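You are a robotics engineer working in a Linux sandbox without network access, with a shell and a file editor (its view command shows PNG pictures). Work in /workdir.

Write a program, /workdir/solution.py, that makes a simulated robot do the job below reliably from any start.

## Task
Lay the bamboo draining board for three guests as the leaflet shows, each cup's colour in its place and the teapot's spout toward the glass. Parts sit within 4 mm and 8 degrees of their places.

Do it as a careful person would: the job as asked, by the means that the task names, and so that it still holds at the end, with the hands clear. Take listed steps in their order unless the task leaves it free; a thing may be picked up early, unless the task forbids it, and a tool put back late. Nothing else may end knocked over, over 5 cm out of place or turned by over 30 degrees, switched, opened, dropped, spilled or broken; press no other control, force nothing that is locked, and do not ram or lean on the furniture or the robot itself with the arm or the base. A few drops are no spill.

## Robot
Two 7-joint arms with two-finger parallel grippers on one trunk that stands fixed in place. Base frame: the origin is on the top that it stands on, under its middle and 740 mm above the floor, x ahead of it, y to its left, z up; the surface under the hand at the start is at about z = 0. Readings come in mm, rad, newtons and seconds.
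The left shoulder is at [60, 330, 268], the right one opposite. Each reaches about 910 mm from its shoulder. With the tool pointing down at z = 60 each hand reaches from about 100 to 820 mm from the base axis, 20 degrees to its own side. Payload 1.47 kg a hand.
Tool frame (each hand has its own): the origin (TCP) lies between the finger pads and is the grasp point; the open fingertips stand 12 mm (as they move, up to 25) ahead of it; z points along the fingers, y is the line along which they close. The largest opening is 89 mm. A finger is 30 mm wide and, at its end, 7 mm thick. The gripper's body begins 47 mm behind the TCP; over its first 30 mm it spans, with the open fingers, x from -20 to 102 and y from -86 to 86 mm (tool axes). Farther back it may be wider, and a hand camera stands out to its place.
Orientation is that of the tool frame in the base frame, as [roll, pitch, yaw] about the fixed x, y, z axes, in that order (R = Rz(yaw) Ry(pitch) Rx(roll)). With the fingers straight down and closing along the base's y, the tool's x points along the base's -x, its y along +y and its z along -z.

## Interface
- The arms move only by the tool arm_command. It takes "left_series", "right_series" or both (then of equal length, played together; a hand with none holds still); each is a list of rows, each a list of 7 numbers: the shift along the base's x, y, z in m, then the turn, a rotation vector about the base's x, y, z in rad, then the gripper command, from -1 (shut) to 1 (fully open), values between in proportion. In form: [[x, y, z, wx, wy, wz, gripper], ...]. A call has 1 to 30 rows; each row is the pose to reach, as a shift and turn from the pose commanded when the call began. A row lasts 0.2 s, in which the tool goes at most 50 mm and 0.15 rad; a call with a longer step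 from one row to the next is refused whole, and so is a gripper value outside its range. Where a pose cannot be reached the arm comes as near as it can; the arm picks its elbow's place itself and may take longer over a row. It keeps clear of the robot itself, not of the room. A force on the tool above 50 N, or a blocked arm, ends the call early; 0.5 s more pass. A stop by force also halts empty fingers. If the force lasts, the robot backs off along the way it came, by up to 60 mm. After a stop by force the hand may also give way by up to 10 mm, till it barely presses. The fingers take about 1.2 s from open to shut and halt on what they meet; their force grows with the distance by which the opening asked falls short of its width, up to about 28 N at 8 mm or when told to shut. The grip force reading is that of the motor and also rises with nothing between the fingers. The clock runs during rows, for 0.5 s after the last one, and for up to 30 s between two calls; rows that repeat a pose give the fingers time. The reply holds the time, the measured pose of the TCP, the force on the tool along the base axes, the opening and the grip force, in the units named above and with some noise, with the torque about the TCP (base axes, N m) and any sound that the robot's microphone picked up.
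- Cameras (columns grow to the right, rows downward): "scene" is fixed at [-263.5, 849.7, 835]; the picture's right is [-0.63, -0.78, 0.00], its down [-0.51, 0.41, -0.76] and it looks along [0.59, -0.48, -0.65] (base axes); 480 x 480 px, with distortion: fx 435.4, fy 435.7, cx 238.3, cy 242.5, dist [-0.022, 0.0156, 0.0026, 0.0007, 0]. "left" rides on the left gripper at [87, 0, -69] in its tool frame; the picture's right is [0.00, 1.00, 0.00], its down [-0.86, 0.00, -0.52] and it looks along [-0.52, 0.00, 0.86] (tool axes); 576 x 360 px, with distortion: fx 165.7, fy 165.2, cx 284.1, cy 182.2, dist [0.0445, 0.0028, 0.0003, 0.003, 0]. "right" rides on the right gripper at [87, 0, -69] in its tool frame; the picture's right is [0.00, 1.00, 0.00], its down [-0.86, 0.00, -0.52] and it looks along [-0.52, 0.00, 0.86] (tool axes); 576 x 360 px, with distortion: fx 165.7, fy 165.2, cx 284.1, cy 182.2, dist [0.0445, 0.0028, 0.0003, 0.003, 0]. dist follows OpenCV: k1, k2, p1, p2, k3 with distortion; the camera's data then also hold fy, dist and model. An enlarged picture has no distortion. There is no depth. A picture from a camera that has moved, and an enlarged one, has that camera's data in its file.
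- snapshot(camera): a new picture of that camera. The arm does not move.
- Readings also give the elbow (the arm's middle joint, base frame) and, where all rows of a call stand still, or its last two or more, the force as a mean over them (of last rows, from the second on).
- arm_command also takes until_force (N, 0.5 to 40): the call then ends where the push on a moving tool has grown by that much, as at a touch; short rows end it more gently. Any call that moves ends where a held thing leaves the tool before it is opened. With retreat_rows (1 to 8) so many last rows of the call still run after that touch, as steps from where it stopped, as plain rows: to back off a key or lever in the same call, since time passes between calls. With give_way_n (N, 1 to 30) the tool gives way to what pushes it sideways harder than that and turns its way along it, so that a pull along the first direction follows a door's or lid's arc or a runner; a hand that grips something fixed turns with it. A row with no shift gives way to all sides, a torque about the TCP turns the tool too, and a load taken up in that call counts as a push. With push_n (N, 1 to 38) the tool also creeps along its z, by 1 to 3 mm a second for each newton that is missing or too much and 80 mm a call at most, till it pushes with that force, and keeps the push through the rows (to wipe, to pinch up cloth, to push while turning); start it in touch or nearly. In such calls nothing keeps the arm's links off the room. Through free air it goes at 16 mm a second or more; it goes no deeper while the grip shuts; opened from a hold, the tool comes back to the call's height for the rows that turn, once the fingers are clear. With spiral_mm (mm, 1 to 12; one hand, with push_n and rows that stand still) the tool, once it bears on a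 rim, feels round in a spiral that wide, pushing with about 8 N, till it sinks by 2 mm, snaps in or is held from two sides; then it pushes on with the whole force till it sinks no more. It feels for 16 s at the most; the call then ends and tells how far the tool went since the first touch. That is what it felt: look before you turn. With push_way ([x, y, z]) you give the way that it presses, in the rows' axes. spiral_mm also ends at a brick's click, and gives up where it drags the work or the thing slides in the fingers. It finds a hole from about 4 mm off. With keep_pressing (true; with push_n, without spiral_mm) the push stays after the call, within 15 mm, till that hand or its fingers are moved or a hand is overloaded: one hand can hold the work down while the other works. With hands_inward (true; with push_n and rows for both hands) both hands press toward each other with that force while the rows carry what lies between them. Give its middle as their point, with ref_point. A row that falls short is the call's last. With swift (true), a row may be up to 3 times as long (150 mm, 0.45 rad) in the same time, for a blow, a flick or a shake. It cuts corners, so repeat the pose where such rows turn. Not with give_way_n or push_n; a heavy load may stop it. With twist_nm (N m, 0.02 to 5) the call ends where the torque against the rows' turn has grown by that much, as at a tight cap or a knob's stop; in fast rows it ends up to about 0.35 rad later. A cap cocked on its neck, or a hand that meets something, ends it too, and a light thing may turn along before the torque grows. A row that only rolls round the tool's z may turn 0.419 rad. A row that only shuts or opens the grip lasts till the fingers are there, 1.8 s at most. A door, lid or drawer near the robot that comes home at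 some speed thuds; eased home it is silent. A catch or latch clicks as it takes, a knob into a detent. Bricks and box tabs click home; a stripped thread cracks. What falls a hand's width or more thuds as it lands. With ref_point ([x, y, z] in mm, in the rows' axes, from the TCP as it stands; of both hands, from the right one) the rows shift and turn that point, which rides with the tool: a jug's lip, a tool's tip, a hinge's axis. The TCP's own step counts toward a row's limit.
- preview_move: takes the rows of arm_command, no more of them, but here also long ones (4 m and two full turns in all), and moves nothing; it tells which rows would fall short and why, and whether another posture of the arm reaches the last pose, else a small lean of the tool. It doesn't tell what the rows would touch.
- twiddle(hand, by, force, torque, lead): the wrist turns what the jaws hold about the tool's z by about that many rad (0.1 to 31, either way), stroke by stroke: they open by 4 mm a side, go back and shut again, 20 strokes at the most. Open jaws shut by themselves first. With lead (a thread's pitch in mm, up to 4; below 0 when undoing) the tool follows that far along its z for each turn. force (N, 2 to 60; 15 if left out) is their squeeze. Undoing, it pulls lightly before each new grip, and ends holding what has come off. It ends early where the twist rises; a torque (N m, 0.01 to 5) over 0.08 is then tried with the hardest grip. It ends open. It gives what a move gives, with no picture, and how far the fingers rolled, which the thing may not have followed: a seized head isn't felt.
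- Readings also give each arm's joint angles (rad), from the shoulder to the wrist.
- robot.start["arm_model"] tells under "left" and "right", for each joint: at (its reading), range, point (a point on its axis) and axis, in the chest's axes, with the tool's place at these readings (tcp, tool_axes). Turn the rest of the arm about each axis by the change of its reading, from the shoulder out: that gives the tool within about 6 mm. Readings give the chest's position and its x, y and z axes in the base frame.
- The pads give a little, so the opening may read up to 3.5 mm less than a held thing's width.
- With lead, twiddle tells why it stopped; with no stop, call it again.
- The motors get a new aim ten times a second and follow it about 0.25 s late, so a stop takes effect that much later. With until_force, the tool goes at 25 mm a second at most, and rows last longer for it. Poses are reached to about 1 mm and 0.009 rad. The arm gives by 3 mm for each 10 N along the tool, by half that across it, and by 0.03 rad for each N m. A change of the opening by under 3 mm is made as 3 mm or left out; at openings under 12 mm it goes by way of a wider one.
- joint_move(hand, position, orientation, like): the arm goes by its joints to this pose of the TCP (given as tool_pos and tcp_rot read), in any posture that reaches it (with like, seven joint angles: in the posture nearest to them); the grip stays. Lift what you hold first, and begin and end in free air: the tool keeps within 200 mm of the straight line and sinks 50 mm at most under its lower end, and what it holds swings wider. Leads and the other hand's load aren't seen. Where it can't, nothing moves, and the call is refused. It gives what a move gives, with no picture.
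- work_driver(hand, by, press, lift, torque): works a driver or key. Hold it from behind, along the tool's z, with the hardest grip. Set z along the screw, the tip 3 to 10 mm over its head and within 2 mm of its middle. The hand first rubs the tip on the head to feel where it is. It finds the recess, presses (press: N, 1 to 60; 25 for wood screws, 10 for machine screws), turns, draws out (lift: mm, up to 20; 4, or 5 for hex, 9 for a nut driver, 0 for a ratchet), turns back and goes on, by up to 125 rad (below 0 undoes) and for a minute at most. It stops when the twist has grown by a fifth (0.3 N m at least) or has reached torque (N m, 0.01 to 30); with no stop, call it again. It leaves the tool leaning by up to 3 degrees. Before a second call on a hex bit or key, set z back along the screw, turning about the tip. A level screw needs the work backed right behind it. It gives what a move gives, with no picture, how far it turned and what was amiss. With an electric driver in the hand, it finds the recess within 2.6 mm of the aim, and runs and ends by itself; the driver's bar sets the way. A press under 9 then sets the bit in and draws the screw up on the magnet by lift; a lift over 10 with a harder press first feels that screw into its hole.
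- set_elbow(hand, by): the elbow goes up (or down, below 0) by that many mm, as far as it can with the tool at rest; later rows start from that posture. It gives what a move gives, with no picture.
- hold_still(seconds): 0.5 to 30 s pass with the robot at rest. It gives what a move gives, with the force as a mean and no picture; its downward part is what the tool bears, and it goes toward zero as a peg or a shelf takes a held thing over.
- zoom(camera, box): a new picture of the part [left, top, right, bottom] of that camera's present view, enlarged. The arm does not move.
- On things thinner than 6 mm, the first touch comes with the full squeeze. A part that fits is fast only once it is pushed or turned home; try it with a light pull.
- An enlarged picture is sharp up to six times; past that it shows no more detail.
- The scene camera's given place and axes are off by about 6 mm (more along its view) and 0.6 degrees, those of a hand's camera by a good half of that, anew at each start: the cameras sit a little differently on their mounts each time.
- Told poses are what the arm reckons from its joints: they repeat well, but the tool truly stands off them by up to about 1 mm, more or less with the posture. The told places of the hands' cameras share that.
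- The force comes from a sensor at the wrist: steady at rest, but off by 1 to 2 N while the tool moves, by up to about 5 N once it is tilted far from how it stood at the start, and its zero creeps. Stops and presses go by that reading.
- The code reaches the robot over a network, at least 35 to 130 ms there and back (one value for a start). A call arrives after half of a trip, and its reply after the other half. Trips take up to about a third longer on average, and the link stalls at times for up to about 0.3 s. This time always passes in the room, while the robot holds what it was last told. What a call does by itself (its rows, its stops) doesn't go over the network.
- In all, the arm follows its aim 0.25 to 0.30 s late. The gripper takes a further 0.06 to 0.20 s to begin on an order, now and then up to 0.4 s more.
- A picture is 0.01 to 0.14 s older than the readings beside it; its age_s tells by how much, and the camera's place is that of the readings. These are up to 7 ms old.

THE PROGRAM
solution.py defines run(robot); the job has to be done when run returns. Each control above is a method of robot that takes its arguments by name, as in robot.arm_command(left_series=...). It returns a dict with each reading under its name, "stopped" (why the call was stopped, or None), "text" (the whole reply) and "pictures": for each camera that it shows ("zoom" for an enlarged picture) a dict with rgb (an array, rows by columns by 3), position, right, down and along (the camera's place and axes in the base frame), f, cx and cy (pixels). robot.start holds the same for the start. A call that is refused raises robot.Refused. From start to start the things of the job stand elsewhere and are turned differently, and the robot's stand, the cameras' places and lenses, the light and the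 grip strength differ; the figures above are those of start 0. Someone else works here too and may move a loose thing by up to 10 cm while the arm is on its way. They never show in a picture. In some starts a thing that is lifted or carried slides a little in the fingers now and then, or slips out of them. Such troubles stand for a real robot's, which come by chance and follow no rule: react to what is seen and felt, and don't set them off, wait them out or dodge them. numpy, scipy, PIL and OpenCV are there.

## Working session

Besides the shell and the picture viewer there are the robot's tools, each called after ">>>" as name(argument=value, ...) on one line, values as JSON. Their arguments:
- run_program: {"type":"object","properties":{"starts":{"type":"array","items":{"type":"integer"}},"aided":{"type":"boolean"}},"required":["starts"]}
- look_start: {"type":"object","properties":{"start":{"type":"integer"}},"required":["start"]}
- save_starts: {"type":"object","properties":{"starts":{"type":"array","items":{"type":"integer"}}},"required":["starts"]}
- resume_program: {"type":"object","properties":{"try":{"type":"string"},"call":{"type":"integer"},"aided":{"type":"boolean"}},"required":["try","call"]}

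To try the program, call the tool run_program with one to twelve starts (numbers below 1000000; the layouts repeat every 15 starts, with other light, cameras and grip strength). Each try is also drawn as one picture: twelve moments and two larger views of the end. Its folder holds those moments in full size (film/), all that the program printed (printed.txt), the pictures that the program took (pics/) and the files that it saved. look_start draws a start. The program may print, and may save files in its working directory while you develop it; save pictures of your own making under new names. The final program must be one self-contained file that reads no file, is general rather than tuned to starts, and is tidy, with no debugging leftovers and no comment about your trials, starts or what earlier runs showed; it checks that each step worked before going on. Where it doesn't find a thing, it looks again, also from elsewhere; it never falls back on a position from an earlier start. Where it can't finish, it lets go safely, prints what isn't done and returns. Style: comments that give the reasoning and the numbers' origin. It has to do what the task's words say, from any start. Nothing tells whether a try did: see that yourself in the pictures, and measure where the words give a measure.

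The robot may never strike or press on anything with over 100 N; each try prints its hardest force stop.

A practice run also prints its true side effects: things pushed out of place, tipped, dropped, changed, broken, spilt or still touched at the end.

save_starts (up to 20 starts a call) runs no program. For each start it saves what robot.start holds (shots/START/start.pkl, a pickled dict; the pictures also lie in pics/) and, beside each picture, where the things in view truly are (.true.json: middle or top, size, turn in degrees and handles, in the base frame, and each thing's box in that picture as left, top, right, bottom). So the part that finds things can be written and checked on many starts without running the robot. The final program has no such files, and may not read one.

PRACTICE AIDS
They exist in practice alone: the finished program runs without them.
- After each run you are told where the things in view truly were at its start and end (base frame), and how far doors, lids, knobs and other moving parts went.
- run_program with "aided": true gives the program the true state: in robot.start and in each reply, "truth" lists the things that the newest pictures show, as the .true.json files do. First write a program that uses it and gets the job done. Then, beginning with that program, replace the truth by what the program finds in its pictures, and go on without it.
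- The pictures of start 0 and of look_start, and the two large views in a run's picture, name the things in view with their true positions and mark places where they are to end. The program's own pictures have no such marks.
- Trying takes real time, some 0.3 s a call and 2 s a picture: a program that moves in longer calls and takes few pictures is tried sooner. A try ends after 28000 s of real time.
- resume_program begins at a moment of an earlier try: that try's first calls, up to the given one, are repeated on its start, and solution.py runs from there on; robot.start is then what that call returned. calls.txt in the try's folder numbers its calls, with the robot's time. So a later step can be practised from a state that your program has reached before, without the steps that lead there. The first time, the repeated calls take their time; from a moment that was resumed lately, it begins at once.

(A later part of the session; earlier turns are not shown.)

>>> run_program(starts=[255,256,257,258,259,260,261,262])

```text
start 255: the program ran to its end; ended at 1411 s after 1207 calls; force stops 0; side effects: none; picture: runs/039_start255/film.png
truly, at the start (base frame, mm): bamboo draining board middle [291.0, 266.0, 18.0], turned -81.0 degrees; oblong coaster middle [264.0, 531.0, 9.0], turned 92.0 degrees; green aroma cup middle [479.0, 147.0, 25.0], turned 91.0 degrees; green tasting cup middle [451.0, 22.0, 16.0], turned -96.0 degrees; oblong coaster middle [349.0, 535.0, 9.0], turned -91.0 degrees; white aroma cup middle [308.0, -218.0, 25.0], turned 62.0 degrees; white tasting cup middle [526.0, -182.0, 16.0], turned 118.0 degrees; oblong coaster middle [456.0, 538.0, 9.0], turned -142.0 degrees; blue aroma cup middle [373.0, -5.0, 25.0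], turned -133.0 degrees; blue tasting cup middle [554.0, -80.0, 16.0], turned -118.0 degrees; stone pot rest middle [326.0, 665.0, 9.0], turned 91.0 degrees; small clay teapot middle [429.0, 771.0, 25.0], turned -140.0 degrees; small clay lid middle [559.0, 573.0, 15.0], turned -71.0 degrees; glass sharing cup middle [398.0, -118.0, 33.0], turned 122.0 degrees; steel leaf sieve middle [129.0, -67.0, 13.0], turned -58.0 degrees; black leaf jar middle [535.0, 39.0, 37.0], turned -3.0 degrees
truly, at the end (base frame, mm): bamboo draining board middle [291.0, 266.0, 18.0], turned -81.0 degrees; oblong coaster middle [243.0, 144.0, 38.0], turned 99.0 degrees; green aroma cup middle [203.0, 392.0, 66.0], turned 160.0 degrees; green tasting cup middle [213.0, 341.0, 57.0], turned -101.0 degrees; oblong coaster middle [227.0, 256.0, 38.0], turned 99.0 degrees; white aroma cup middle [222.0, 281.0, 66.0], turned 85.0 degrees; white tasting cup middle [231.0, 230.0, 57.0], turned -157.0 degrees; oblong coaster middle [208.0, 367.0, 38.0], turned -81.0 degrees; blue aroma cup middle [239.0, 169.0, 66.0], turned -109.0 degrees; blue tasting cup middle [247.0, 118.0, 57.0], turned -64.0 degrees; stone pot rest middle [338.0, 274.0, 38.0], turned 40.0 degrees; small clay teapot middle [338.0, 274.0, 67.0], turned -81.0 degrees; small clay lid middle [339.0, 274.0, 100.0], turned -167.0 degrees; glass sharing cup middle [357.0, 157.0, 62.0], turned 146.0 degrees; steel leaf sieve middle [357.0, 157.0, 92.0], turned 48.0 degrees; black leaf jar middle [320.0, 390.0, 66.0], turned 21.0 degrees
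the sieve has slipped
the sieve has slipped
things have moved round the sieve
the white tasting cup has slipped
The board is laid.

start 256: the program ran to its end; ended at 824 s after 691 calls; force stops 0; side effects: none; picture: runs/039_start256/film.png
truly, at the start (base frame, mm): bamboo draining board middle [320.0, 60.0, 18.0], turned -90.0 degrees; green aroma cup middle [471.0, -262.0, 25.0], turned 25.0 degrees; green tasting cup middle [466.0, -190.0, 16.0], turned 1.0 degrees; oblong coaster middle [460.0, 295.0, 9.0], turned -174.0 degrees; white tasting cup middle [359.0, -417.0, 16.0], turned -54.0 degrees; blue aroma cup middle [535.0, -233.0, 25.0], turned -10.0 degrees; blue tasting cup middle [382.0, -257.0, 16.0], turned 94.0 degrees; stone pot rest middle [629.0, 405.0, 9.0], turned -143.0 degrees; small clay teapot middle [480.0, 579.0, 25.0], turned 22.0 degrees; small clay lid middle [519.0, 403.0, 15.0], turned -159.0 degrees; glass sharing cup middle [253.0, -264.0, 33.0], turned -45.0 degrees; steel leaf sieve middle [555.0, -331.0, 13.0], turned -170.0 degrees; black leaf jar middle [480.0, -100.0, 37.0], turned 171.0 degrees; leaflet middle [636.0, 112.0, 133.0], turned -92.0 degrees
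truly, at the end (base frame, mm): bamboo draining board middle [320.0, 60.0, 18.0], turned -90.0 degrees; oblong coaster middle [254.0, -53.0, 38.0], turned 90.0 degrees; green aroma cup middle [254.0, 199.0, 66.0], turned 55.0 degrees; green tasting cup middle [253.0, 147.0, 57.0], turned 60.0 degrees; oblong coaster middle [254.0, 173.0, 38.0], turned 90.0 degrees; white aroma cup middle [254.0, 85.0, 66.0], turned 53.0 degrees; white tasting cup middle [254.0, 34.0, 57.0], turned 36.0 degrees; oblong coaster middle [254.0, 60.0, 38.0], turned -90.0 degrees; blue aroma cup middle [254.0, -27.0, 66.0], turned 34.0 degrees; blue tasting cup middle [254.0, -80.0, 57.0], turned 79.0 degrees; stone pot rest middle [369.0, 60.0, 38.0], turned 127.0 degrees; small clay teapot middle [368.0, 61.0, 67.0], turned -90.0 degrees; small clay lid middle [369.0, 59.0, 100.0], turned 143.0 degrees; glass sharing cup middle [368.0, -58.0, 62.0], turned -90.0 degrees; steel leaf sieve middle [367.0, -58.0, 92.0], turned -124.0 degrees; black leaf jar middle [368.0, 179.0, 66.0], turned 171.0 degrees
The board is laid.

start 257: the program ran to its end; ended at 703 s after 680 calls; force stops 0; side effects: none; picture: runs/039_start257/film.png
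truly, at the start (base frame, mm): bamboo draining board middle [320.0, -240.0, 18.0], turned -90.0 degrees; oblong coaster middle [99.0, -95.0, 9.0], turned -33.0 degrees; green aroma cup middle [126.0, -575.0, 25.0], turned 70.0 degrees; green tasting cup middle [292.0, -540.0, 16.0], turned 109.0 degrees; oblong coaster middle [478.0, -110.0, 9.0], turned 102.0 degrees; white aroma cup middle [479.0, -336.0, 25.0], turned 3.0 degrees; white tasting cup middle [159.0, -497.0, 16.0], turned -11.0 degrees; oblong coaster middle [361.0, 44.0, 9.0], turned 5.0 degrees; blue aroma cup middle [308.0, -473.0, 25.0], turned 104.0 degrees; blue tasting cup middle [558.0, -599.0, 16.0], turned -178.0 degrees; stone pot rest middle [121.0, 114.0, 9.0], turned 151.0 degrees; small clay teapot middle [427.0, 159.0, 25.0], turned 132.0 degrees; small clay lid middle [479.0, -9.0, 15.0], turned -156.0 degrees; glass sharing cup middle [205.0, -671.0, 33.0], turned 107.0 degrees; steel leaf sieve middle [366.0, -722.0, 13.0], turned 163.0 degrees; black leaf jar middle [441.0, -486.0, 37.0], turned 12.0 degrees
truly, at the end (base frame, mm): bamboo draining board middle [320.0, -240.0, 18.0], turned -90.0 degrees; oblong coaster middle [254.0, -239.0, 38.0], turned -90.0 degrees; green aroma cup middle [255.0, -99.0, 66.0], turned -170.0 degrees; green tasting cup middle [254.0, -152.0, 57.0], turned -146.0 degrees; oblong coaster middle [254.0, -353.0, 38.0], turned -90.0 degrees; white aroma cup middle [255.0, -213.0, 66.0], turned 63.0 degrees; white tasting cup middle [255.0, -266.0, 57.0], turned 109.0 degrees; oblong coaster middle [254.0, -126.0, 38.0], turned -90.0 degrees; blue aroma cup middle [255.0, -328.0, 66.0], turned 165.0 degrees; blue tasting cup middle [255.0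, -380.0, 57.0], turned 152.0 degrees; stone pot rest middle [369.0, -240.0, 38.0], turned 92.0 degrees; small clay teapot middle [369.0, -239.0, 67.0], turned -90.0 degrees; small clay lid middle [369.0, -240.0, 100.0], turned -171.0 degrees; glass sharing cup middle [368.0, -358.0, 62.0], turned 167.0 degrees; steel leaf sieve middle [368.0, -358.0, 92.0], turned -152.0 degrees; black leaf jar middle [367.0, -122.0, 66.0], turned 57.0 degrees
The board is laid.

start 258: the program ran to its end; ended at 768 s after 695 calls; force stops 0; side effects: none; picture: runs/039_start258/film.png
truly, at the start (base frame, mm): bamboo draining board middle [318.0, 170.0, 18.0], turned -92.0 degrees; oblong coaster middle [498.0, 347.0, 9.0], turned 83.0 degrees; green aroma cup middle [496.0, 63.0, 25.0], turned -171.0 degrees; green tasting cup middle [439.0, -182.0, 16.0], turned -72.0 degrees; oblong coaster middle [289.0, 463.0, 9.0], turned -79.0 degrees; white aroma cup middle [469.0, 183.0, 25.0], turned -16.0 degrees; white tasting cup middle [485.0, -322.0, 16.0], turned 175.0 degrees; oblong coaster middle [394.0, 432.0, 9.0], turned -98.0 degrees; blue aroma cup middle [133.0, 88.0, 25.0], turned -32.0 degrees; blue tasting cup middle [357.0, -192.0, 16.0], turned -30.0 degrees; small clay teapot middle [301.0, 606.0, 25.0], turned 127.0 degrees; small clay lid middle [442.0, 567.0, 15.0], turned -145.0 degrees; glass sharing cup middle [99.0, -21.0, 33.0], turned -99.0 degrees; steel leaf sieve middle [555.0, -173.0, 13.0], turned -114.0 degrees; black leaf jar middle [382.0, -84.0, 37.0], turned -77.0 degrees; leaflet middle [644.0, 160.0, 133.0], turned -90.0 degrees
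truly, at the end (base frame, mm): bamboo draining board middle [318.0, 170.0, 18.0], turned -92.0 degrees; oblong coaster middle [249.0, 59.0, 38.0], turned -92.0 degrees; green aroma cup middle [255.0, 312.0, 66.0], turned 128.0 degrees; green tasting cup middle [255.0, 260.0, 57.0], turned 16.0 degrees; oblong coaster middle [254.0, 172.0, 38.0], turned 88.0 degrees; white aroma cup middle [255.0, 198.0, 66.0], turned 42.0 degrees; white tasting cup middle [253.0, 145.0, 57.0], turned -112.0 degrees; oblong coaster middle [256.0, 286.0, 38.0], turned 89.0 degrees; blue aroma cup middle [249.0, 85.0, 66.0], turned -48.0 degrees; blue tasting cup middle [249.0, 33.0, 57.0], turned 14.0 degrees; stone pot rest middle [367.0, 169.0, 38.0], turned -145.0 degrees; small clay teapot middle [368.0, 169.0, 67.0], turned -92.0 degrees; small clay lid middle [368.0, 168.0, 100.0], turned 154.0 degrees; glass sharing cup middle [363.0, 51.0, 62.0], turned -41.0 degrees; steel leaf sieve middle [363.0, 51.0, 92.0], turned -71.0 degrees; black leaf jar middle [370.0, 287.0, 66.0], turned -34.0 degrees
The board is laid.

start 259: the program ran to its end; ended at 767 s after 719 calls; force stops 0; side effects: none; picture: runs/039_start259/film.png
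truly, at the start (base frame, mm): bamboo draining board middle [320.0, -90.0, 18.0], turned -90.0 degrees; oblong coaster middle [112.0, 142.0, 9.0], turned -130.0 degrees; green aroma cup middle [485.0, -256.0, 25.0], turned -134.0 degrees; green tasting cup middle [238.0, -346.0, 16.0], turned -160.0 degrees; oblong coaster middle [434.0, 194.0, 9.0], turned -114.0 degrees; white aroma cup middle [493.0, -190.0, 25.0], turned -146.0 degrees; white tasting cup middle [251.0, -553.0, 16.0], turned -7.0 degrees; oblong coaster middle [196.0, 287.0, 9.0], turned 96.0 degrees; blue aroma cup middle [493.0, -333.0, 25.0], turned -152.0 degrees; blue tasting cup middle [366.0, -411.0, 16.0], turned -163.0 degrees; stone pot rest middle [113.0, -25.0, 9.0], turned -5.0 degrees; small clay teapot middle [576.0, 241.0, 25.0], turned 68.0 degrees; small clay lid middle [374.0, 334.0, 15.0], turned -125.0 degrees; glass sharing cup middle [156.0, -432.0, 33.0], turned 90.0 degrees; steel leaf sieve middle [384.0, -559.0, 13.0], turned 57.0 degrees; black leaf jar middle [508.0, -479.0, 37.0], turned 14.0 degrees
truly, at the end (base frame, mm): bamboo draining board middle [320.0, -90.0, 18.0], turned -90.0 degrees; oblong coaster middle [254.0, -90.0, 38.0], turned -90.0 degrees; green aroma cup middle [254.0, 49.0, 66.0], turned -119.0 degrees; green tasting cup middle [254.0, -3.0, 57.0], turned -85.0 degrees; oblong coaster middle [254.0, 23.0, 38.0], turned -90.0 degrees; white aroma cup middle [254.0, -63.0, 66.0], turned -145.0 degrees; white tasting cup middle [254.0, -117.0, 57.0], turned 99.0 degrees; oblong coaster middle [254.0, -203.0, 38.0], turned 90.0 degrees; blue aroma cup middle [254.0, -177.0, 66.0], turned -108.0 degrees; blue tasting cup middle [255.0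, -230.0, 57.0], turned -82.0 degrees; stone pot rest middle [368.0, -90.0, 38.0], turned -35.0 degrees; small clay teapot middle [367.0, -89.0, 67.0], turned -89.0 degrees; small clay lid middle [368.0, -90.0, 100.0], turned 175.0 degrees; glass sharing cup middle [368.0, -208.0, 62.0], turned 150.0 degrees; steel leaf sieve middle [368.0, -208.0, 92.0], turned 102.0 degrees; black leaf jar middle [368.0, 28.0, 66.0], turned 69.0 degrees
The board is laid.

start 260: the program ran to its end; ended at 730 s after 697 calls; force stops 0; side effects: none; picture: runs/039_start260/film.png
truly, at the start (base frame, mm): bamboo draining board middle [288.0, -120.0, 18.0], turned -92.0 degrees; oblong coaster middle [287.0, 181.0, 9.0], turned -84.0 degrees; green aroma cup middle [222.0, -512.0, 25.0], turned -80.0 degrees; green tasting cup middle [470.0, -329.0, 16.0], turned -157.0 degrees; oblong coaster middle [429.0, 244.0, 9.0], turned -24.0 degrees; white aroma cup middle [495.0, -31.0, 25.0], turned 65.0 degrees; white tasting cup middle [276.0, -434.0, 16.0], turned -9.0 degrees; oblong coaster middle [391.0, 142.0, 9.0], turned -166.0 degrees; blue aroma cup middle [580.0, -402.0, 25.0], turned 106.0 degrees; blue tasting cup middle [435.0, -464.0, 16.0], turned 15.0 degrees; stone pot rest middle [383.0, 398.0, 9.0], turned 152.0 degrees; small clay teapot middle [107.0, 120.0, 25.0], turned -92.0 degrees; small clay lid middle [537.0, 361.0, 15.0], turned -7.0 degrees; glass sharing cup middle [335.0, -613.0, 33.0], turned 2.0 degrees; steel leaf sieve middle [595.0, -507.0, 13.0], turned 89.0 degrees; black leaf jar middle [454.0, -224.0, 37.0], turned 153.0 degrees
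truly, at the end (base frame, mm): bamboo draining board middle [288.0, -120.0, 18.0], turned -92.0 degrees; oblong coaster middle [222.0, -118.0, 38.0], turned -92.0 degrees; green aroma cup middle [227.0, 22.0, 66.0], turned 23.0 degrees; green tasting cup middle [225.0, -31.0, 57.0], turned -100.0 degrees; oblong coaster middle [226.0, -5.0, 38.0], turned -92.0 degrees; white aroma cup middle [223.0, -91.0, 66.0], turned 48.0 degrees; white tasting cup middle [221.0, -142.0, 57.0], turned 93.0 degrees; oblong coaster middle [218.0, -231.0, 38.0], turned -92.0 degrees; blue aroma cup middle [219.0, -206.0, 66.0], turned -131.0 degrees; blue tasting cup middle [218.0, -258.0, 57.0], turned 88.0 degrees; stone pot rest middle [336.0, -121.0, 38.0], turned 75.0 degrees; small clay teapot middle [335.0, -120.0, 67.0], turned -89.0 degrees; small clay lid middle [335.0, -121.0, 100.0], turned -67.0 degrees; glass sharing cup middle [332.0, -239.0, 62.0], turned 58.0 degrees; steel leaf sieve middle [332.0, -239.0, 92.0], turned 118.0 degrees; black leaf jar middle [339.0, -3.0, 66.0], turned 156.0 degrees
the leaf jar is not where it was
The board is laid.

start 261: the program ran to its end; ended at 773 s after 729 calls; force stops 0; side effects: none; picture: runs/039_start261/film.png
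truly, at the start (base frame, mm): bamboo draining board middle [288.0, 43.0, 18.0], turned -90.0 degrees; oblong coaster middle [265.0, 322.0, 9.0], turned 49.0 degrees; green aroma cup middle [493.0, -251.0, 25.0], turned -164.0 degrees; green tasting cup middle [455.0, -128.0, 16.0], turned 113.0 degrees; oblong coaster middle [473.0, 221.0, 9.0], turned 67.0 degrees; white aroma cup middle [682.0, -194.0, 25.0], turned 83.0 degrees; white tasting cup middle [294.0, -195.0, 16.0], turned -144.0 degrees; oblong coaster middle [365.0, 434.0, 9.0], turned -82.0 degrees; blue aroma cup middle [231.0, -319.0, 25.0], turned -164.0 degrees; blue tasting cup middle [465.0, -387.0, 16.0], turned -102.0 degrees; small clay teapot middle [662.0, 440.0, 25.0], turned -129.0 degrees; small clay lid middle [547.0, 338.0, 15.0], turned 111.0 degrees; glass sharing cup middle [207.0, -434.0, 33.0], turned 1.0 degrees; steel leaf sieve middle [131.0, -200.0, 13.0], turned 62.0 degrees; black leaf jar middle [484.0, 6.0, 37.0], turned 84.0 degrees; leaflet middle [644.0, 60.0, 133.0], turned -90.0 degrees
truly, at the end (base frame, mm): bamboo draining board middle [288.0, 43.0, 18.0], turned -90.0 degrees; oblong coaster middle [221.0, -70.0, 38.0], turned 90.0 degrees; green aroma cup middle [222.0, 182.0, 66.0], turned -105.0 degrees; green tasting cup middle [222.0, 130.0, 57.0], turned 157.0 degrees; oblong coaster middle [222.0, 156.0, 38.0], turned 90.0 degrees; white aroma cup middle [224.0, 71.0, 66.0], turned -141.0 degrees; white tasting cup middle [223.0, 20.0, 57.0], turned -156.0 degrees; oblong coaster middle [223.0, 45.0, 38.0], turned 90.0 degrees; blue aroma cup middle [221.0, -44.0, 66.0], turned -105.0 degrees; blue tasting cup middle [220.0, -96.0, 57.0], turned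 -26.0 degrees; stone pot rest middle [336.0, 43.0, 38.0], turned -77.0 degrees; small clay teapot middle [336.0, 43.0, 67.0], turned -90.0 degrees; small clay lid middle [336.0, 42.0, 100.0], turned 66.0 degrees; glass sharing cup middle [336.0, -75.0, 62.0], turned 76.0 degrees; steel leaf sieve middle [335.0, -76.0, 92.0], turned 47.0 degrees; black leaf jar middle [336.0, 160.0, 66.0], turned 98.0 degrees
the white tasting cup is in its place after all
The board is laid.

start 262: the program ran to its end; ended at 886 s after 785 calls; force stops 0; side effects: none; picture: runs/039_start262/film.png
truly, at the start (base frame, mm): bamboo draining board middle [316.0, 276.0, 18.0], turned -90.0 degrees; oblong coaster middle [191.0, 553.0, 9.0], turned -152.0 degrees; green aroma cup middle [216.0, 55.0, 25.0], turned -41.0 degrees; green tasting cup middle [124.0, 81.0, 16.0], turned -159.0 degrees; oblong coaster middle [320.0, 543.0, 9.0], turned -86.0 degrees; white aroma cup middle [482.0, 59.0, 25.0], turned -45.0 degrees; white tasting cup middle [337.0, -109.0, 16.0], turned 42.0 degrees; oblong coaster middle [676.0, 559.0, 9.0], turned 90.0 degrees; blue aroma cup middle [463.0, -14.0, 25.0], turned -111.0 degrees; blue tasting cup middle [519.0, -147.0, 16.0], turned -67.0 degrees; stone pot rest middle [491.0, 425.0, 9.0], turned -79.0 degrees; small clay teapot middle [454.0, 649.0, 25.0], turned -113.0 degrees; small clay lid middle [120.0, 655.0, 15.0], turned -146.0 degrees; glass sharing cup middle [280.0, -273.0, 33.0], turned -43.0 degrees; steel leaf sieve middle [408.0, -215.0, 13.0], turned -22.0 degrees; black leaf jar middle [352.0, 1.0, 37.0], turned 119.0 degrees
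truly, at the end (base frame, mm): bamboo draining board middle [316.0, 276.0, 18.0], turned -90.0 degrees; oblong coaster middle [250.0, 388.0, 38.0], turned -90.0 degrees; green aroma cup middle [250.0, 414.0, 66.0], turned 4.0 degrees; green tasting cup middle [249.0, 362.0, 57.0], turned -83.0 degrees; oblong coaster middle [251.0, 275.0, 38.0], turned 90.0 degrees; white aroma cup middle [251.0, 301.0, 66.0], turned 16.0 degrees; white tasting cup middle [251.0, 249.0, 57.0], turned 100.0 degrees; oblong coaster middle [251.0, 163.0, 38.0], turned -90.0 degrees; blue aroma cup middle [251.0, 189.0, 66.0], turned -82.0 degrees; blue tasting cup middle [251.0, 136.0, 57.0], turned -6.0 degrees; stone pot rest middle [365.0, 276.0, 38.0], turned -139.0 degrees; small clay teapot middle [366.0, 277.0, 67.0], turned -90.0 degrees; small clay lid middle [367.0, 276.0, 100.0], turned 125.0 degrees; glass sharing cup middle [365.0, 158.0, 62.0], turned 3.0 degrees; steel leaf sieve middle [365.0, 158.0, 92.0], turned 14.0 degrees; black leaf jar middle [363.0, 394.0, 66.0], turned 179.0 degrees
the sieve has slipped
The board is laid.
```

```bash
cd /workdir && ls runs/039_start255 runs/039_start255/film | head -40; ls dev; cat runs/039_start261/printed.txt
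```

```text
runs/039_start255:
calls.txt
film
film.png
pics
printed.txt
solution.py

runs/039_start255/film:
00_0s.png
01_37s.png
02_77s.png
03_145s.png
04_204s.png
05_293s.png
06_397s.png
07_591s.png
08_861s.png
09_1062s.png
10_1259s.png
11_1411s.png
b1.py
cam.py
ed.py
f1.py
f2.py
f3.py
fallen.pkl
fin.py
fitdev.py
fuzz.py
h1.py
h10.py
h11.py
h12.py
h13.py
h2.py
h3.py
h4.py
h5.py
h6.py
h7.py
h8.py
h9.py
hooks.py
j1.py
j2.py
j3.py
j4.py
j5.py
j6.py
kin.py
l1.py
m1.py
m2.py
m3.py
m4.py
m5.py
m6.py
p1.py
p2.py
p3.py
p5.py
p6.py
pk.py
s1.py
s2.py
s3.py
s4.py
s5.py
s6.py
s7.py
st.py
u1.py
u2.py
u3.py
u4.py
u5.py
u6.py
unused.py
v1.py
v9.py
w1.py
w10.py
w11.py
w12.py
w13.py
w14.py
w2.py
w3.py
w4.py
w5.py
w6.py
w7.py
w8.py
w9.py
x1.py
x10.py
x11.py
x12.py
x13.py
x14.py
x15.py
x2.py
x3.py
x4.py
x5.py
x6.py
x7.py
x8.py
x9.py
x_base.py
the white tasting cup is in its place after all
The board is laid.
```

View /workdir/runs/039_start255/film.png

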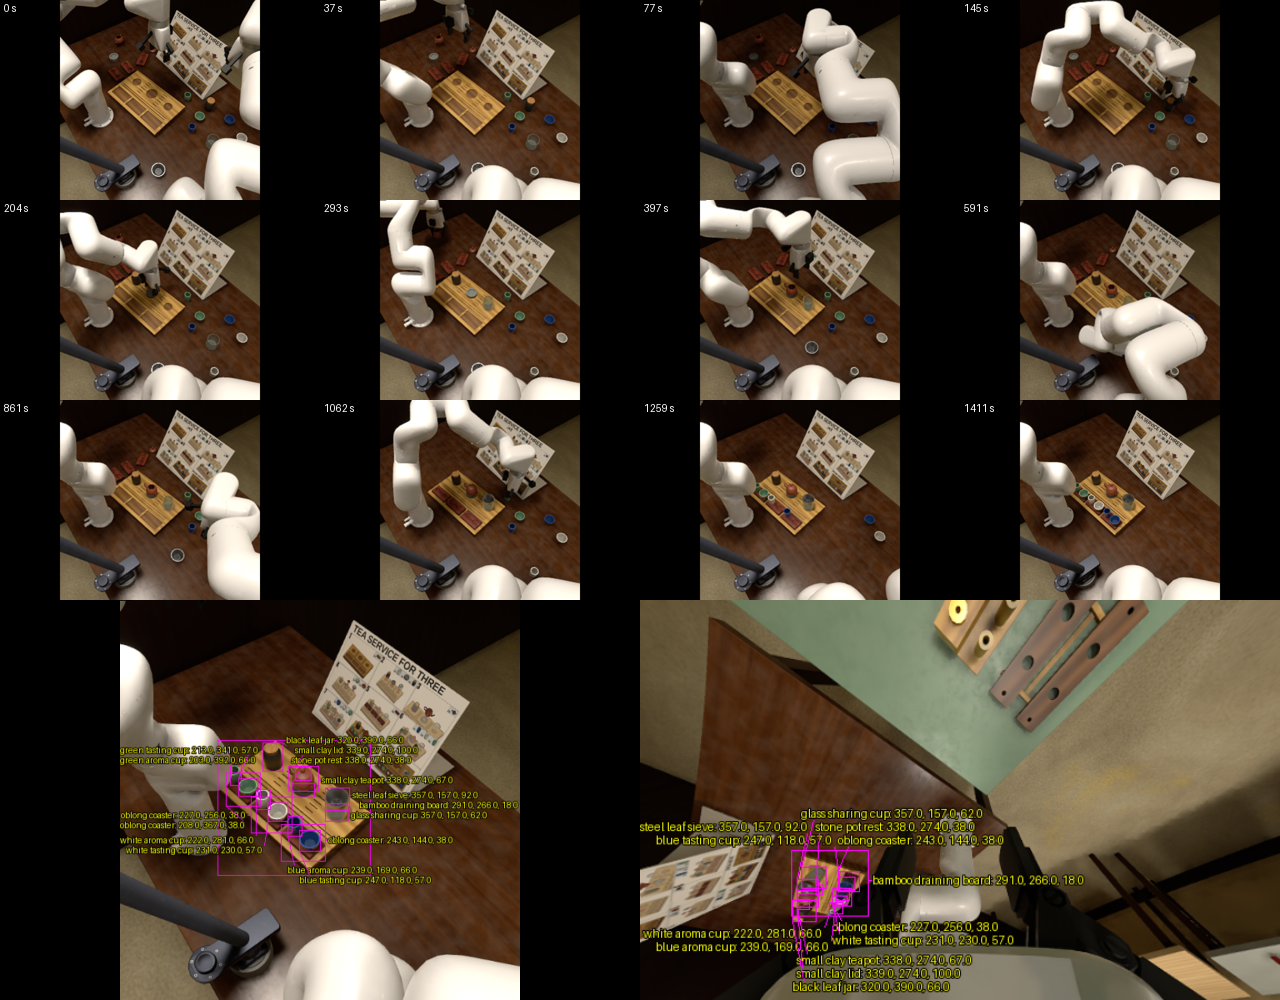

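```bash
cd /workdir && cat > dev/check.py <<'E'
"""Each line: start bx by byaw | coasters (x y yaw)*3 | gA gT wA wT bA bT rest (x y) | pot x y yaw | lid glass sieve jar (x y)"""
import sys, numpy as np
for line in sys.stdin:
    if not line.strip(): continue
    v=[float(t) for t in line.replace('|',' ').split()]
    s,bx,by,yaw=v[:4]; a=np.radians(yaw); R=np.array([[np.cos(a),-np.sin(a)],[np.sin(a),np.cos(a)]])
    loc=lambda p:R.T@(np.array(p)-(bx,by))
    d={}
    co=sorted([(loc(v[4+3*i:6+3*i]),v[6+3*i]) for i in range(3)],key=lambda c:c[0][0])
    turn=[]
    for k,(p,t) in enumerate(co):
        d[f'co{k}']=np.linalg.norm(p-(113*(k-1),-66)); turn.append(abs((t-yaw+90)%180-90))
    r=v[13:]
    for k,c in enumerate('gwb'):
        d[c+'A']=np.linalg.norm(loc(r[4*k:4*k+2])-(113*(k-1)-26,-66)); d[c+'T']=np.linalg.norm(loc(r[4*k+2:4*k+4])-(113*(k-1)+26,-66))
    r=r[12:]
    d['rest']=np.linalg.norm(loc(r[0:2])-(0,48)); d['pot']=np.linalg.norm(loc(r[2:4])-(0,48)); turn.append(abs((r[4]-yaw+180)%360-180))
    d['lid']=np.linalg.norm(loc(r[5:7])-(0,48)); d['glass']=np.linalg.norm(loc(r[7:9])-(118,48)); d['sieve']=np.linalg.norm(loc(r[9:11])-(118,48)); d['jar']=np.linalg.norm(loc(r[11:13])-(-118,48))
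    w=max(d,key=d.get); print(int(s),f'worst {w} {d[w]:.1f} mm, mean {np.mean(list(d.values())):.1f}, worst turn {max(turn):.0f} deg')
E
python3 dev/check.py <<'E'
255 291 266 -81 | 243 144 99 227 256 99 208 367 -81 | 203 392 213 341 222 281 231 230 239 169 247 118 338 274 | 338 274 -81 | 339 274 357 157 357 157 320 390
256 320 60 -90 | 254 -53 90 254 173 90 254 60 -90 | 254 199 253 147 254 85 254 34 254 -27 254 -80 369 60 | 368 61 -90 | 369 59 368 -58 367 -58 368 179
257 320 -240 -90 | 254 -239 -90 254 -353 -90 254 -126 -90 | 255 -99 254 -152 255 -213 255 -266 255 -328 255 -380 369 -240 | 369 -239 -90 | 369 -240 368 -358 368 -358 367 -122
258 318 170 -92 | 249 59 -92 254 172 88 256 286 89 | 255 312 255 260 255 198 253 145 249 85 249 33 367 169 | 368 169 -92 | 368 168 363 51 363 51 370 287
259 320 -90 -90 | 254 -90 -90 254 23 -90 254 -203 90 | 254 49 254 -3 254 -63 254 -117 254 -177 255 -230 368 -90 | 367 -89 -89 | 368 -90 368 -208 368 -208 368 28
260 288 -120 -92 | 222 -118 -92 226 -5 -92 218 -231 -92 | 227 22 225 -31 223 -91 221 -142 219 -206 218 -258 336 -121 | 335 -120 -89 | 335 -121 332 -239 332 -239 339 -3
261 288 43 -90 | 221 -70 90 222 156 90 223 45 90 | 222 182 222 130 224 71 223 20 221 -44 220 -96 336 43 | 336 43 -90 | 336 42 336 -75 335 -76 336 160
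262 316 276 -90 | 250 388 -90 251 275 90 251 163 -90 | 250 414 249 362 251 301 251 249 251 189 251 136 365 276 | 366 277 -90 | 367 276 365 158 365 158 363 394
E
```

```text
255 worst gA 1.4 mm, mean 0.7, worst turn 0 deg
256 worst lid 1.4 mm, mean 0.6, worst turn 0 deg
257 worst gA 2.2 mm, mean 1.0, worst turn 0 deg
258 worst wT 2.3 mm, mean 1.5, worst turn 1 deg
259 worst pot 1.4 mm, mean 0.3, worst turn 1 deg
260 worst pot 1.9 mm, mean 0.9, worst turn 3 deg
261 worst wT 3.2 mm, mean 1.0, worst turn 0 deg
262 worst lid 3.0 mm, mean 1.4, worst turn 0 deg
```

```bash
cd /workdir && grep -n "arm_command\|joint_move" runs/039_start261/calls.txt | tail -n 75 | cut -c1-220
```

```text
593:593 615.6 s arm_command
595:595 616.9 s arm_command
597:597 619.6 s arm_command
598:598 621.2 s joint_move
599:599 621.9 s arm_command
605:605 625.9 s arm_command
609:609 627.7 s arm_command
610:610 629.5 s arm_command
611:611 630.6 s arm_command
612:612 631.8 s arm_command
615:615 634.0 s arm_command
616:616 636.2 s joint_move
617:617 637.8 s joint_move
618:618 640.1 s joint_move
619:619 641.6 s arm_command
620:620 644.0 s joint_move
621:621 646.3 s joint_move
622:622 648.7 s joint_move
623:623 649.5 s arm_command
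625:625 650.3 s arm_command
628:628 653.2 s arm_command
630:630 654.9 s arm_command
632:632 656.6 s arm_command
634:634 657.9 s arm_command
636:636 660.2 s arm_command
637:637 661.7 s joint_move
638:638 662.9 s joint_move
639:639 663.6 s arm_command
645:645 667.1 s arm_command
649:649 668.1 s arm_command
650:650 669.4 s arm_command
651:651 670.2 s arm_command
655:655 671.3 s arm_command
656:656 672.7 s arm_command
657:657 673.7 s arm_command
658:658 691.1 s arm_command
660:660 693.0 s arm_command
661:661 694.1 s arm_command
664:664 696.2 s arm_command
665:665 697.5 s joint_move
666:666 699.2 s joint_move
667:667 700.9 s joint_move
668:668 701.7 s arm_command
669:669 703.9 s joint_move
670:670 706.5 s joint_move
671:671 708.0 s arm_command
673:673 709.4 s arm_command
676:676 713.3 s joint_move
677:677 714.1 s arm_command
681:681 717.1 s arm_command
683:683 718.8 s arm_command
685:685 720.5 s arm_command
687:687 722.8 s arm_command
689:689 725.5 s arm_command
690:690 727.1 s joint_move
691:691 728.0 s arm_command
697:697 731.5 s arm_command
701:701 732.5 s arm_command
702:702 734.3 s arm_command
703:703 735.5 s arm_command
704:704 736.6 s arm_command
707:707 737.8 s arm_command
708:708 739.2 s joint_move
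709:709 741.8 s joint_move
710:710 743.3 s arm_command
711:711 746.1 s joint_move
712:712 748.1 s joint_move
713:713 748.9 s arm_command
717:717 752.3 s joint_move
718:718 753.1 s arm_command
722:722 756.5 s joint_move
723:723 757.2 s arm_command
727:727 770.4 s joint_move
728:728 772.3 s joint_move
729:729 773.1 s arm_command
```

>>> run_program(starts=[263,264,265,266,267,268,269])

```text
start 263: the program ran to its end; ended at 884 s after 827 calls; force stops 0; side effects: none; picture: runs/040_start263/film.png
truly, at the start (base frame, mm): bamboo draining board middle [320.0, 60.0, 18.0], turned -90.0 degrees; green aroma cup middle [239.0, -278.0, 25.0], turned 160.0 degrees; green tasting cup middle [489.0, -30.0, 16.0], turned -81.0 degrees; oblong coaster middle [288.0, 331.0, 9.0], turned -73.0 degrees; white aroma cup middle [235.0, -183.0, 25.0], turned -69.0 degrees; white tasting cup middle [226.0, -346.0, 16.0], turned 86.0 degrees; oblong coaster middle [381.0, 324.0, 9.0], turned -97.0 degrees; blue tasting cup middle [430.0, -239.0, 16.0], turned -124.0 degrees; small clay teapot middle [507.0, 514.0, 25.0], turned -119.0 degrees; small clay lid middle [478.0, 331.0, 15.0], turned 121.0 degrees; glass sharing cup middle [529.0, -399.0, 33.0], turned -26.0 degrees; steel leaf sieve middle [371.0, -345.0, 13.0], turned -150.0 degrees; black leaf jar middle [475.0, -121.0, 37.0], turned -102.0 degrees; leaflet middle [644.0, 60.0, 133.0], turned -90.0 degrees
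truly, at the end (base frame, mm): bamboo draining board middle [320.0, 60.0, 18.0], turned -90.0 degrees; oblong coaster middle [254.0, -54.0, 38.0], turned -90.0 degrees; green aroma cup middle [255.0, 199.0, 66.0], turned 130.0 degrees; green tasting cup middle [254.0, 147.0, 57.0], turned -52.0 degrees; oblong coaster middle [255.0, 59.0, 38.0], turned -90.0 degrees; white aroma cup middle [255.0, 86.0, 66.0], turned -39.0 degrees; white tasting cup middle [255.0, 32.0, 57.0], turned 161.0 degrees; oblong coaster middle [254.0, 173.0, 38.0], turned 90.0 degrees; blue aroma cup middle [254.0, -28.0, 66.0], turned -89.0 degrees; blue tasting cup middle [254.0, -80.0, 57.0], turned -63.0 degrees; stone pot rest middle [368.0, 60.0, 38.0], turned -129.0 degrees; small clay teapot middle [367.0, 60.0, 67.0], turned -90.0 degrees; small clay lid middle [366.0, 59.0, 100.0], turned 77.0 degrees; glass sharing cup middle [368.0, -58.0, 62.0], turned 34.0 degrees; steel leaf sieve middle [368.0, -58.0, 92.0], turned -105.0 degrees; black leaf jar middle [368.0, 178.0, 66.0], turned -52.0 degrees
the leaf jar is not where it was
the green cups' coaster has slipped
The board is laid.

start 264: the program ran to its end; ended at 923 s after 853 calls; force stops 0; side effects: none; picture: runs/040_start264/film.png
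truly, at the start (base frame, mm): bamboo draining board middle [320.0, 160.0, 18.0], turned -90.0 degrees; oblong coaster middle [154.0, 467.0, 9.0], turned -94.0 degrees; green aroma cup middle [105.0, -13.0, 25.0], turned 22.0 degrees; green tasting cup middle [162.0, -116.0, 16.0], turned -67.0 degrees; oblong coaster middle [262.0, 581.0, 9.0], turned -89.0 degrees; white aroma cup middle [268.0, -59.0, 25.0], turned -18.0 degrees; white tasting cup middle [378.0, -132.0, 16.0], turned 13.0 degrees; oblong coaster middle [354.0, 463.0, 9.0], turned -100.0 degrees; blue aroma cup middle [231.0, -251.0, 25.0], turned -144.0 degrees; blue tasting cup middle [367.0, -374.0, 16.0], turned 110.0 degrees; stone pot rest middle [253.0, 398.0, 9.0], turned -180.0 degrees; small clay teapot middle [506.0, 581.0, 25.0], turned -87.0 degrees; small clay lid middle [524.0, 410.0, 15.0], turned 95.0 degrees; glass sharing cup middle [530.0, -144.0, 33.0], turned -176.0 degrees; steel leaf sieve middle [283.0, -155.0, 13.0], turned 87.0 degrees; black leaf jar middle [491.0, 116.0, 37.0], turned 99.0 degrees
truly, at the end (base frame, mm): bamboo draining board middle [320.0, 160.0, 18.0], turned -90.0 degrees; oblong coaster middle [255.0, 47.0, 38.0], turned 90.0 degrees; green aroma cup middle [254.0, 300.0, 66.0], turned -165.0 degrees; green tasting cup middle [255.0, 248.0, 57.0], turned -22.0 degrees; oblong coaster middle [254.0, 274.0, 38.0], turned 90.0 degrees; white aroma cup middle [255.0, 187.0, 66.0], turned 28.0 degrees; white tasting cup middle [255.0, 135.0, 57.0], turned 59.0 degrees; oblong coaster middle [255.0, 161.0, 38.0], turned 90.0 degrees; blue aroma cup middle [255.0, 72.0, 66.0], turned 157.0 degrees; blue tasting cup middle [255.0, 21.0, 57.0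], turned -160.0 degrees; stone pot rest middle [368.0, 160.0, 38.0], turned 90.0 degrees; small clay teapot middle [368.0, 161.0, 67.0], turned -90.0 degrees; small clay lid middle [368.0, 159.0, 100.0], turned 50.0 degrees; glass sharing cup middle [368.0, 42.0, 62.0], turned -151.0 degrees; steel leaf sieve middle [368.0, 42.0, 92.0], turned 102.0 degrees; black leaf jar middle [367.0, 279.0, 66.0], turned 128.0 degrees
the green aroma cup has slipped
The board is laid.

start 265: the program ran to its end; ended at 1016 s after 955 calls; force stops 0; side effects: none; picture: runs/040_start265/film.png
truly, at the start (base frame, mm): bamboo draining board middle [320.0, 10.0, 18.0], turned -90.0 degrees; oblong coaster middle [167.0, 297.0, 9.0], turned 104.0 degrees; green aroma cup middle [105.0, -80.0, 25.0], turned -114.0 degrees; green tasting cup middle [168.0, -247.0, 16.0], turned -80.0 degrees; oblong coaster middle [345.0, 250.0, 9.0], turned 178.0 degrees; white aroma cup middle [377.0, -230.0, 25.0], turned 111.0 degrees; white tasting cup middle [434.0, -298.0, 16.0], turned -171.0 degrees; oblong coaster middle [500.0, 299.0, 9.0], turned 31.0 degrees; blue aroma cup middle [486.0, -217.0, 25.0], turned 154.0 degrees; blue tasting cup middle [251.0, -306.0, 16.0], turned -128.0 degrees; stone pot rest middle [339.0, 334.0, 9.0], turned -92.0 degrees; small clay teapot middle [519.0, 430.0, 25.0], turned -78.0 degrees; small clay lid middle [355.0, 445.0, 15.0], turned 59.0 degrees; glass sharing cup middle [224.0, -397.0, 33.0], turned -18.0 degrees; steel leaf sieve middle [373.0, -453.0, 13.0], turned 8.0 degrees; black leaf jar middle [355.0, -347.0, 37.0], turned 72.0 degrees
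truly, at the end (base frame, mm): bamboo draining board middle [320.0, 10.0, 18.0], turned -90.0 degrees; oblong coaster middle [254.0, -103.0, 38.0], turned -90.0 degrees; green aroma cup middle [255.0, 148.0, 66.0], turned -69.0 degrees; green tasting cup middle [254.0, 97.0, 57.0], turned -35.0 degrees; oblong coaster middle [254.0, 10.0, 38.0], turned 90.0 degrees; white aroma cup middle [254.0, 36.0, 66.0], turned 156.0 degrees; white tasting cup middle [254.0, -17.0, 57.0], turned -95.0 degrees; oblong coaster middle [254.0, 123.0, 38.0], turned -90.0 degrees; blue aroma cup middle [254.0, -76.0, 66.0], turned -150.0 degrees; blue tasting cup middle [254.0, -129.0, 57.0], turned -105.0 degrees; stone pot rest middle [368.0, 9.0, 38.0], turned 179.0 degrees; small clay teapot middle [369.0, 10.0, 67.0], turned -90.0 degrees; small clay lid middle [368.0, 9.0, 100.0], turned -5.0 degrees; glass sharing cup middle [368.0, -108.0, 62.0], turned 27.0 degrees; steel leaf sieve middle [368.0, -108.0, 92.0], turned 53.0 degrees; black leaf jar middle [368.0, 128.0, 66.0], turned 132.0 degrees
the blue aroma cup has slipped
the blue tasting cup has slipped
The board is laid.

start 266: the program ran to its end; ended at 773 s after 699 calls; force stops 0; side effects: none; picture: runs/040_start266/film.png
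truly, at the start (base frame, mm): bamboo draining board middle [306.0, 141.0, 18.0], turned -93.0 degrees; oblong coaster middle [211.0, 410.0, 9.0], turned -98.0 degrees; green aroma cup middle [117.0, 17.0, 25.0], turned -176.0 degrees; green tasting cup middle [494.0, 74.0, 16.0], turned 106.0 degrees; oblong coaster middle [347.0, 420.0, 9.0], turned 91.0 degrees; white aroma cup middle [142.0, -171.0, 25.0], turned -18.0 degrees; white tasting cup middle [542.0, -286.0, 16.0], turned 33.0 degrees; oblong coaster middle [512.0, 538.0, 9.0], turned 109.0 degrees; blue aroma cup middle [298.0, -145.0, 25.0], turned 179.0 degrees; blue tasting cup middle [621.0, -174.0, 16.0], turned 9.0 degrees; stone pot rest middle [384.0, 524.0, 9.0], turned 14.0 degrees; small clay teapot middle [421.0, 693.0, 25.0], turned 146.0 degrees; small clay lid middle [465.0, 357.0, 15.0], turned -90.0 degrees; glass sharing cup middle [394.0, -183.0, 33.0], turned 58.0 degrees; steel leaf sieve middle [375.0, -316.0, 13.0], turned -139.0 degrees; black leaf jar middle [510.0, -104.0, 37.0], turned 81.0 degrees
truly, at the end (base frame, mm): bamboo draining board middle [306.0, 141.0, 18.0], turned -93.0 degrees; oblong coaster middle [234.0, 31.0, 38.0], turned 87.0 degrees; green aroma cup middle [249.0, 282.0, 66.0], turned -179.0 degrees; green tasting cup middle [245.0, 231.0, 57.0], turned 148.0 degrees; oblong coaster middle [246.0, 257.0, 38.0], turned -93.0 degrees; white aroma cup middle [242.0, 170.0, 66.0], turned -6.0 degrees; white tasting cup middle [239.0, 119.0, 57.0], turned 106.0 degrees; oblong coaster middle [240.0, 145.0, 38.0], turned -93.0 degrees; blue aroma cup middle [236.0, 56.0, 66.0], turned 175.0 degrees; blue tasting cup middle [233.0, 5.0, 57.0], turned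 65.0 degrees; stone pot rest middle [354.0, 138.0, 38.0], turned -49.0 degrees; small clay teapot middle [354.0, 139.0, 67.0], turned -93.0 degrees; small clay lid middle [355.0, 138.0, 100.0], turned -122.0 degrees; glass sharing cup middle [348.0, 20.0, 62.0], turned 69.0 degrees; steel leaf sieve middle [348.0, 21.0, 92.0], turned -79.0 degrees; black leaf jar middle [359.0, 256.0, 66.0], turned 110.0 degrees
The board is laid.

start 267: the program ran to its end; ended at 863 s after 734 calls; force stops 0; side effects: none; picture: runs/040_start267/film.png
truly, at the start (base frame, mm): bamboo draining board middle [380.0, 271.0, 18.0], turned -95.0 degrees; oblong coaster middle [477.0, 529.0, 9.0], turned 90.0 degrees; green aroma cup middle [165.0, 235.0, 25.0], turned 27.0 degrees; green tasting cup middle [141.0, -36.0, 16.0], turned 102.0 degrees; oblong coaster middle [370.0, 587.0, 9.0], turned 89.0 degrees; white aroma cup middle [413.0, 1.0, 25.0], turned -26.0 degrees; white tasting cup middle [521.0, -51.0, 16.0], turned -107.0 degrees; oblong coaster middle [277.0, 757.0, 9.0], turned 15.0 degrees; blue aroma cup middle [228.0, -160.0, 25.0], turned 105.0 degrees; blue tasting cup middle [284.0, -66.0, 16.0], turned 73.0 degrees; stone pot rest middle [287.0, 630.0, 9.0], turned 54.0 degrees; small clay lid middle [600.0, 586.0, 15.0], turned 37.0 degrees; glass sharing cup middle [436.0, -97.0, 33.0], turned -167.0 degrees; steel leaf sieve middle [418.0, -235.0, 13.0], turned -119.0 degrees; black leaf jar middle [197.0, 69.0, 37.0], turned 164.0 degrees; leaflet middle [627.0, 291.0, 133.0], turned -91.0 degrees
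truly, at the end (base frame, mm): bamboo draining board middle [380.0, 271.0, 18.0], turned -95.0 degrees; oblong coaster middle [305.0, 164.0, 38.0], turned -95.0 degrees; green aroma cup middle [326.0, 416.0, 66.0], turned 98.0 degrees; green tasting cup middle [322.0, 364.0, 57.0], turned -141.0 degrees; oblong coaster middle [315.0, 277.0, 38.0], turned -95.0 degrees; white aroma cup middle [317.0, 303.0, 66.0], turned 13.0 degrees; white tasting cup middle [313.0, 251.0, 57.0], turned -67.0 degrees; oblong coaster middle [324.0, 390.0, 38.0], turned 85.0 degrees; blue aroma cup middle [307.0, 190.0, 66.0], turned 145.0 degrees; blue tasting cup middle [302.0, 138.0, 57.0], turned 98.0 degrees; stone pot rest middle [428.0, 266.0, 38.0], turned 19.0 degrees; small clay teapot middle [429.0, 269.0, 67.0], turned -95.0 degrees; small clay lid middle [428.0, 268.0, 100.0], turned -77.0 degrees; glass sharing cup middle [418.0, 149.0, 62.0], turned -142.0 degrees; steel leaf sieve middle [419.0, 150.0, 92.0], turned -79.0 degrees; black leaf jar middle [438.0, 385.0, 66.0], turned -126.0 degrees
the lid is not where it was
The board is laid.

start 268: the program ran to its end; ended at 806 s after 727 calls; force stops 0; side effects: none; picture: runs/040_start268/film.png
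truly, at the start (base frame, mm): bamboo draining board middle [294.0, 96.0, 18.0], turned -83.0 degrees; oblong coaster middle [186.0, 392.0, 9.0], turned -41.0 degrees; green aroma cup middle [495.0, -50.0, 25.0], turned 140.0 degrees; green tasting cup middle [300.0, -470.0, 16.0], turned 31.0 degrees; oblong coaster middle [483.0, 161.0, 9.0], turned -97.0 degrees; white aroma cup middle [318.0, -258.0, 25.0], turned 8.0 degrees; white tasting cup middle [443.0, -168.0, 16.0], turned -112.0 degrees; oblong coaster middle [522.0, 343.0, 9.0], turned 108.0 degrees; blue aroma cup middle [236.0, -200.0, 25.0], turned -38.0 degrees; blue tasting cup middle [603.0, -211.0, 16.0], turned 51.0 degrees; stone pot rest middle [333.0, 399.0, 9.0], turned -165.0 degrees; small clay teapot middle [364.0, 515.0, 25.0], turned -112.0 degrees; small clay lid middle [480.0, 522.0, 15.0], turned 19.0 degrees; glass sharing cup middle [274.0, -367.0, 33.0], turned -139.0 degrees; steel leaf sieve middle [511.0, -342.0, 13.0], turned 142.0 degrees; black leaf jar middle [51.0, -92.0, 37.0], turned 152.0 degrees
truly, at the end (base frame, mm): bamboo draining board middle [294.0, 96.0, 18.0], turned -83.0 degrees; oblong coaster middle [242.0, -24.0, 38.0], turned -83.0 degrees; green aroma cup middle [211.0, 226.0, 66.0], turned 161.0 degrees; green tasting cup middle [217.0, 175.0, 57.0], turned 143.0 degrees; oblong coaster middle [214.0, 201.0, 38.0], turned 97.0 degrees; white aroma cup middle [226.0, 114.0, 66.0], turned 60.0 degrees; white tasting cup middle [232.0, 62.0, 57.0], turned -136.0 degrees; oblong coaster middle [229.0, 88.0, 38.0], turned -83.0 degrees; blue aroma cup middle [239.0, 2.0, 66.0], turned -32.0 degrees; blue tasting cup middle [246.0, -49.0, 57.0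], turned -93.0 degrees; stone pot rest middle [341.0, 101.0, 38.0], turned 127.0 degrees; small clay teapot middle [340.0, 102.0, 67.0], turned -84.0 degrees; small clay lid middle [341.0, 100.0, 100.0], turned -50.0 degrees; glass sharing cup middle [355.0, -16.0, 62.0], turned -72.0 degrees; steel leaf sieve middle [355.0, -16.0, 92.0], turned -166.0 degrees; black leaf jar middle [326.0, 219.0, 66.0], turned -172.0 degrees
The board is laid.

start 269: the program ran to its end; ended at 789 s after 690 calls; force stops 0; side effects: none; picture: runs/040_start269/film.png
truly, at the start (base frame, mm): bamboo draining board middle [320.0, 160.0, 18.0], turned -90.0 degrees; oblong coaster middle [103.0, 132.0, 9.0], turned -121.0 degrees; green aroma cup middle [401.0, -217.0, 25.0], turned -175.0 degrees; green tasting cup middle [576.0, -292.0, 16.0], turned 120.0 degrees; oblong coaster middle [179.0, 453.0, 9.0], turned -61.0 degrees; white aroma cup middle [489.0, 72.0, 25.0], turned -9.0 degrees; white tasting cup middle [520.0, -112.0, 16.0], turned 90.0 degrees; oblong coaster middle [412.0, 599.0, 9.0], turned 75.0 degrees; blue aroma cup middle [361.0, -88.0, 25.0], turned -83.0 degrees; blue tasting cup middle [487.0, -322.0, 16.0], turned -78.0 degrees; stone pot rest middle [403.0, 412.0, 9.0], turned 48.0 degrees; small clay teapot middle [276.0, 639.0, 25.0], turned -95.0 degrees; small clay lid middle [517.0, 453.0, 15.0], turned 3.0 degrees; glass sharing cup middle [176.0, -285.0, 33.0], turned 103.0 degrees; steel leaf sieve middle [120.0, -30.0, 13.0], turned 97.0 degrees; black leaf jar middle [439.0, -101.0, 37.0], turned -108.0 degrees
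truly, at the end (base frame, mm): bamboo draining board middle [320.0, 160.0, 18.0], turned -90.0 degrees; oblong coaster middle [254.0, 274.0, 38.0], turned -90.0 degrees; green aroma cup middle [254.0, 300.0, 66.0], turned 155.0 degrees; green tasting cup middle [253.0, 249.0, 57.0], turned -135.0 degrees; oblong coaster middle [254.0, 48.0, 38.0], turned 90.0 degrees; white aroma cup middle [254.0, 187.0, 66.0], turned 21.0 degrees; white tasting cup middle [254.0, 133.0, 57.0], turned 165.0 degrees; oblong coaster middle [254.0, 160.0, 38.0], turned -90.0 degrees; blue aroma cup middle [253.0, 73.0, 66.0], turned -68.0 degrees; blue tasting cup middle [255.0, 22.0, 57.0], turned -2.0 degrees; stone pot rest middle [369.0, 160.0, 38.0], turned 3.0 degrees; small clay teapot middle [369.0, 160.0, 67.0], turned -90.0 degrees; small clay lid middle [369.0, 160.0, 100.0], turned -42.0 degrees; glass sharing cup middle [368.0, 42.0, 62.0], turned 133.0 degrees; steel leaf sieve middle [367.0, 42.0, 92.0], turned 82.0 degrees; black leaf jar middle [368.0, 279.0, 66.0], turned -77.0 degrees
The board is laid.
```

```bash
cd /workdir && python3 dev/check.py <<'E'
263 320 60 -90 | 254 -54 -90 255 59 -90 254 173 90 | 255 199 254 147 255 86 255 32 254 -28 254 -80 368 60 | 367 60 -90 | 366 59 368 -58 368 -58 368 178
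264 320 160 -90 | 255 47 90 254 274 90 255 161 90 | 254 300 255 248 255 187 255 135 255 72 255 21 368 160 | 368 161 -90 | 368 159 368 42 368 42 367 279
265 320 10 -90 | 254 -103 -90 254 10 90 254 123 -90 | 255 148 254 97 254 36 254 -17 254 -76 254 -129 368 9 | 369 10 -90 | 368 9 368 -108 368 -108 368 128
266 306 141 -93 | 234 31 87 246 257 -93 240 145 -93 | 249 282 245 231 242 170 239 119 236 56 233 5 354 138 | 354 139 -93 | 355 138 348 20 348 21 359 256
267 380 271 -95 | 305 164 -95 315 277 -95 324 390 85 | 326 416 322 364 317 303 313 251 307 190 302 138 428 266 | 429 269 -95 | 428 268 418 149 419 150 438 385
268 294 96 -83 | 242 -24 -83 214 201 97 229 88 -83 | 211 226 217 175 226 114 232 62 239 2 246 -49 341 101 | 340 102 -84 | 341 100 355 -16 355 -16 326 219
269 320 160 -90 | 254 274 -90 254 48 90 254 160 -90 | 254 300 253 249 254 187 254 133 253 73 255 22 369 160 | 369 160 -90 | 369 160 368 42 367 42 368 279
E
md5sum solution.py runs/040_start269/solution.py runs/039_start255/solution.py
```

```text
263 worst lid 2.2 mm, mean 0.8, worst turn 0 deg
264 worst co1 1.4 mm, mean 1.0, worst turn 0 deg
265 worst gA 1.4 mm, mean 0.4, worst turn 0 deg
266 worst gA 2.1 mm, mean 0.8, worst turn 0 deg
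267 worst pot 2.5 mm, mean 0.9, worst turn 0 deg
268 worst lid 2.0 mm, mean 1.0, worst turn 1 deg
269 worst gT 2.2 mm, mean 1.0, worst turn 0 deg
7d2222f8e3900ad759ab722450d2596b  solution.py
7d2222f8e3900ad759ab722450d2596b  runs/040_start269/solution.py
7d2222f8e3900ad759ab722450d2596b  runs/039_start255/solution.py
```

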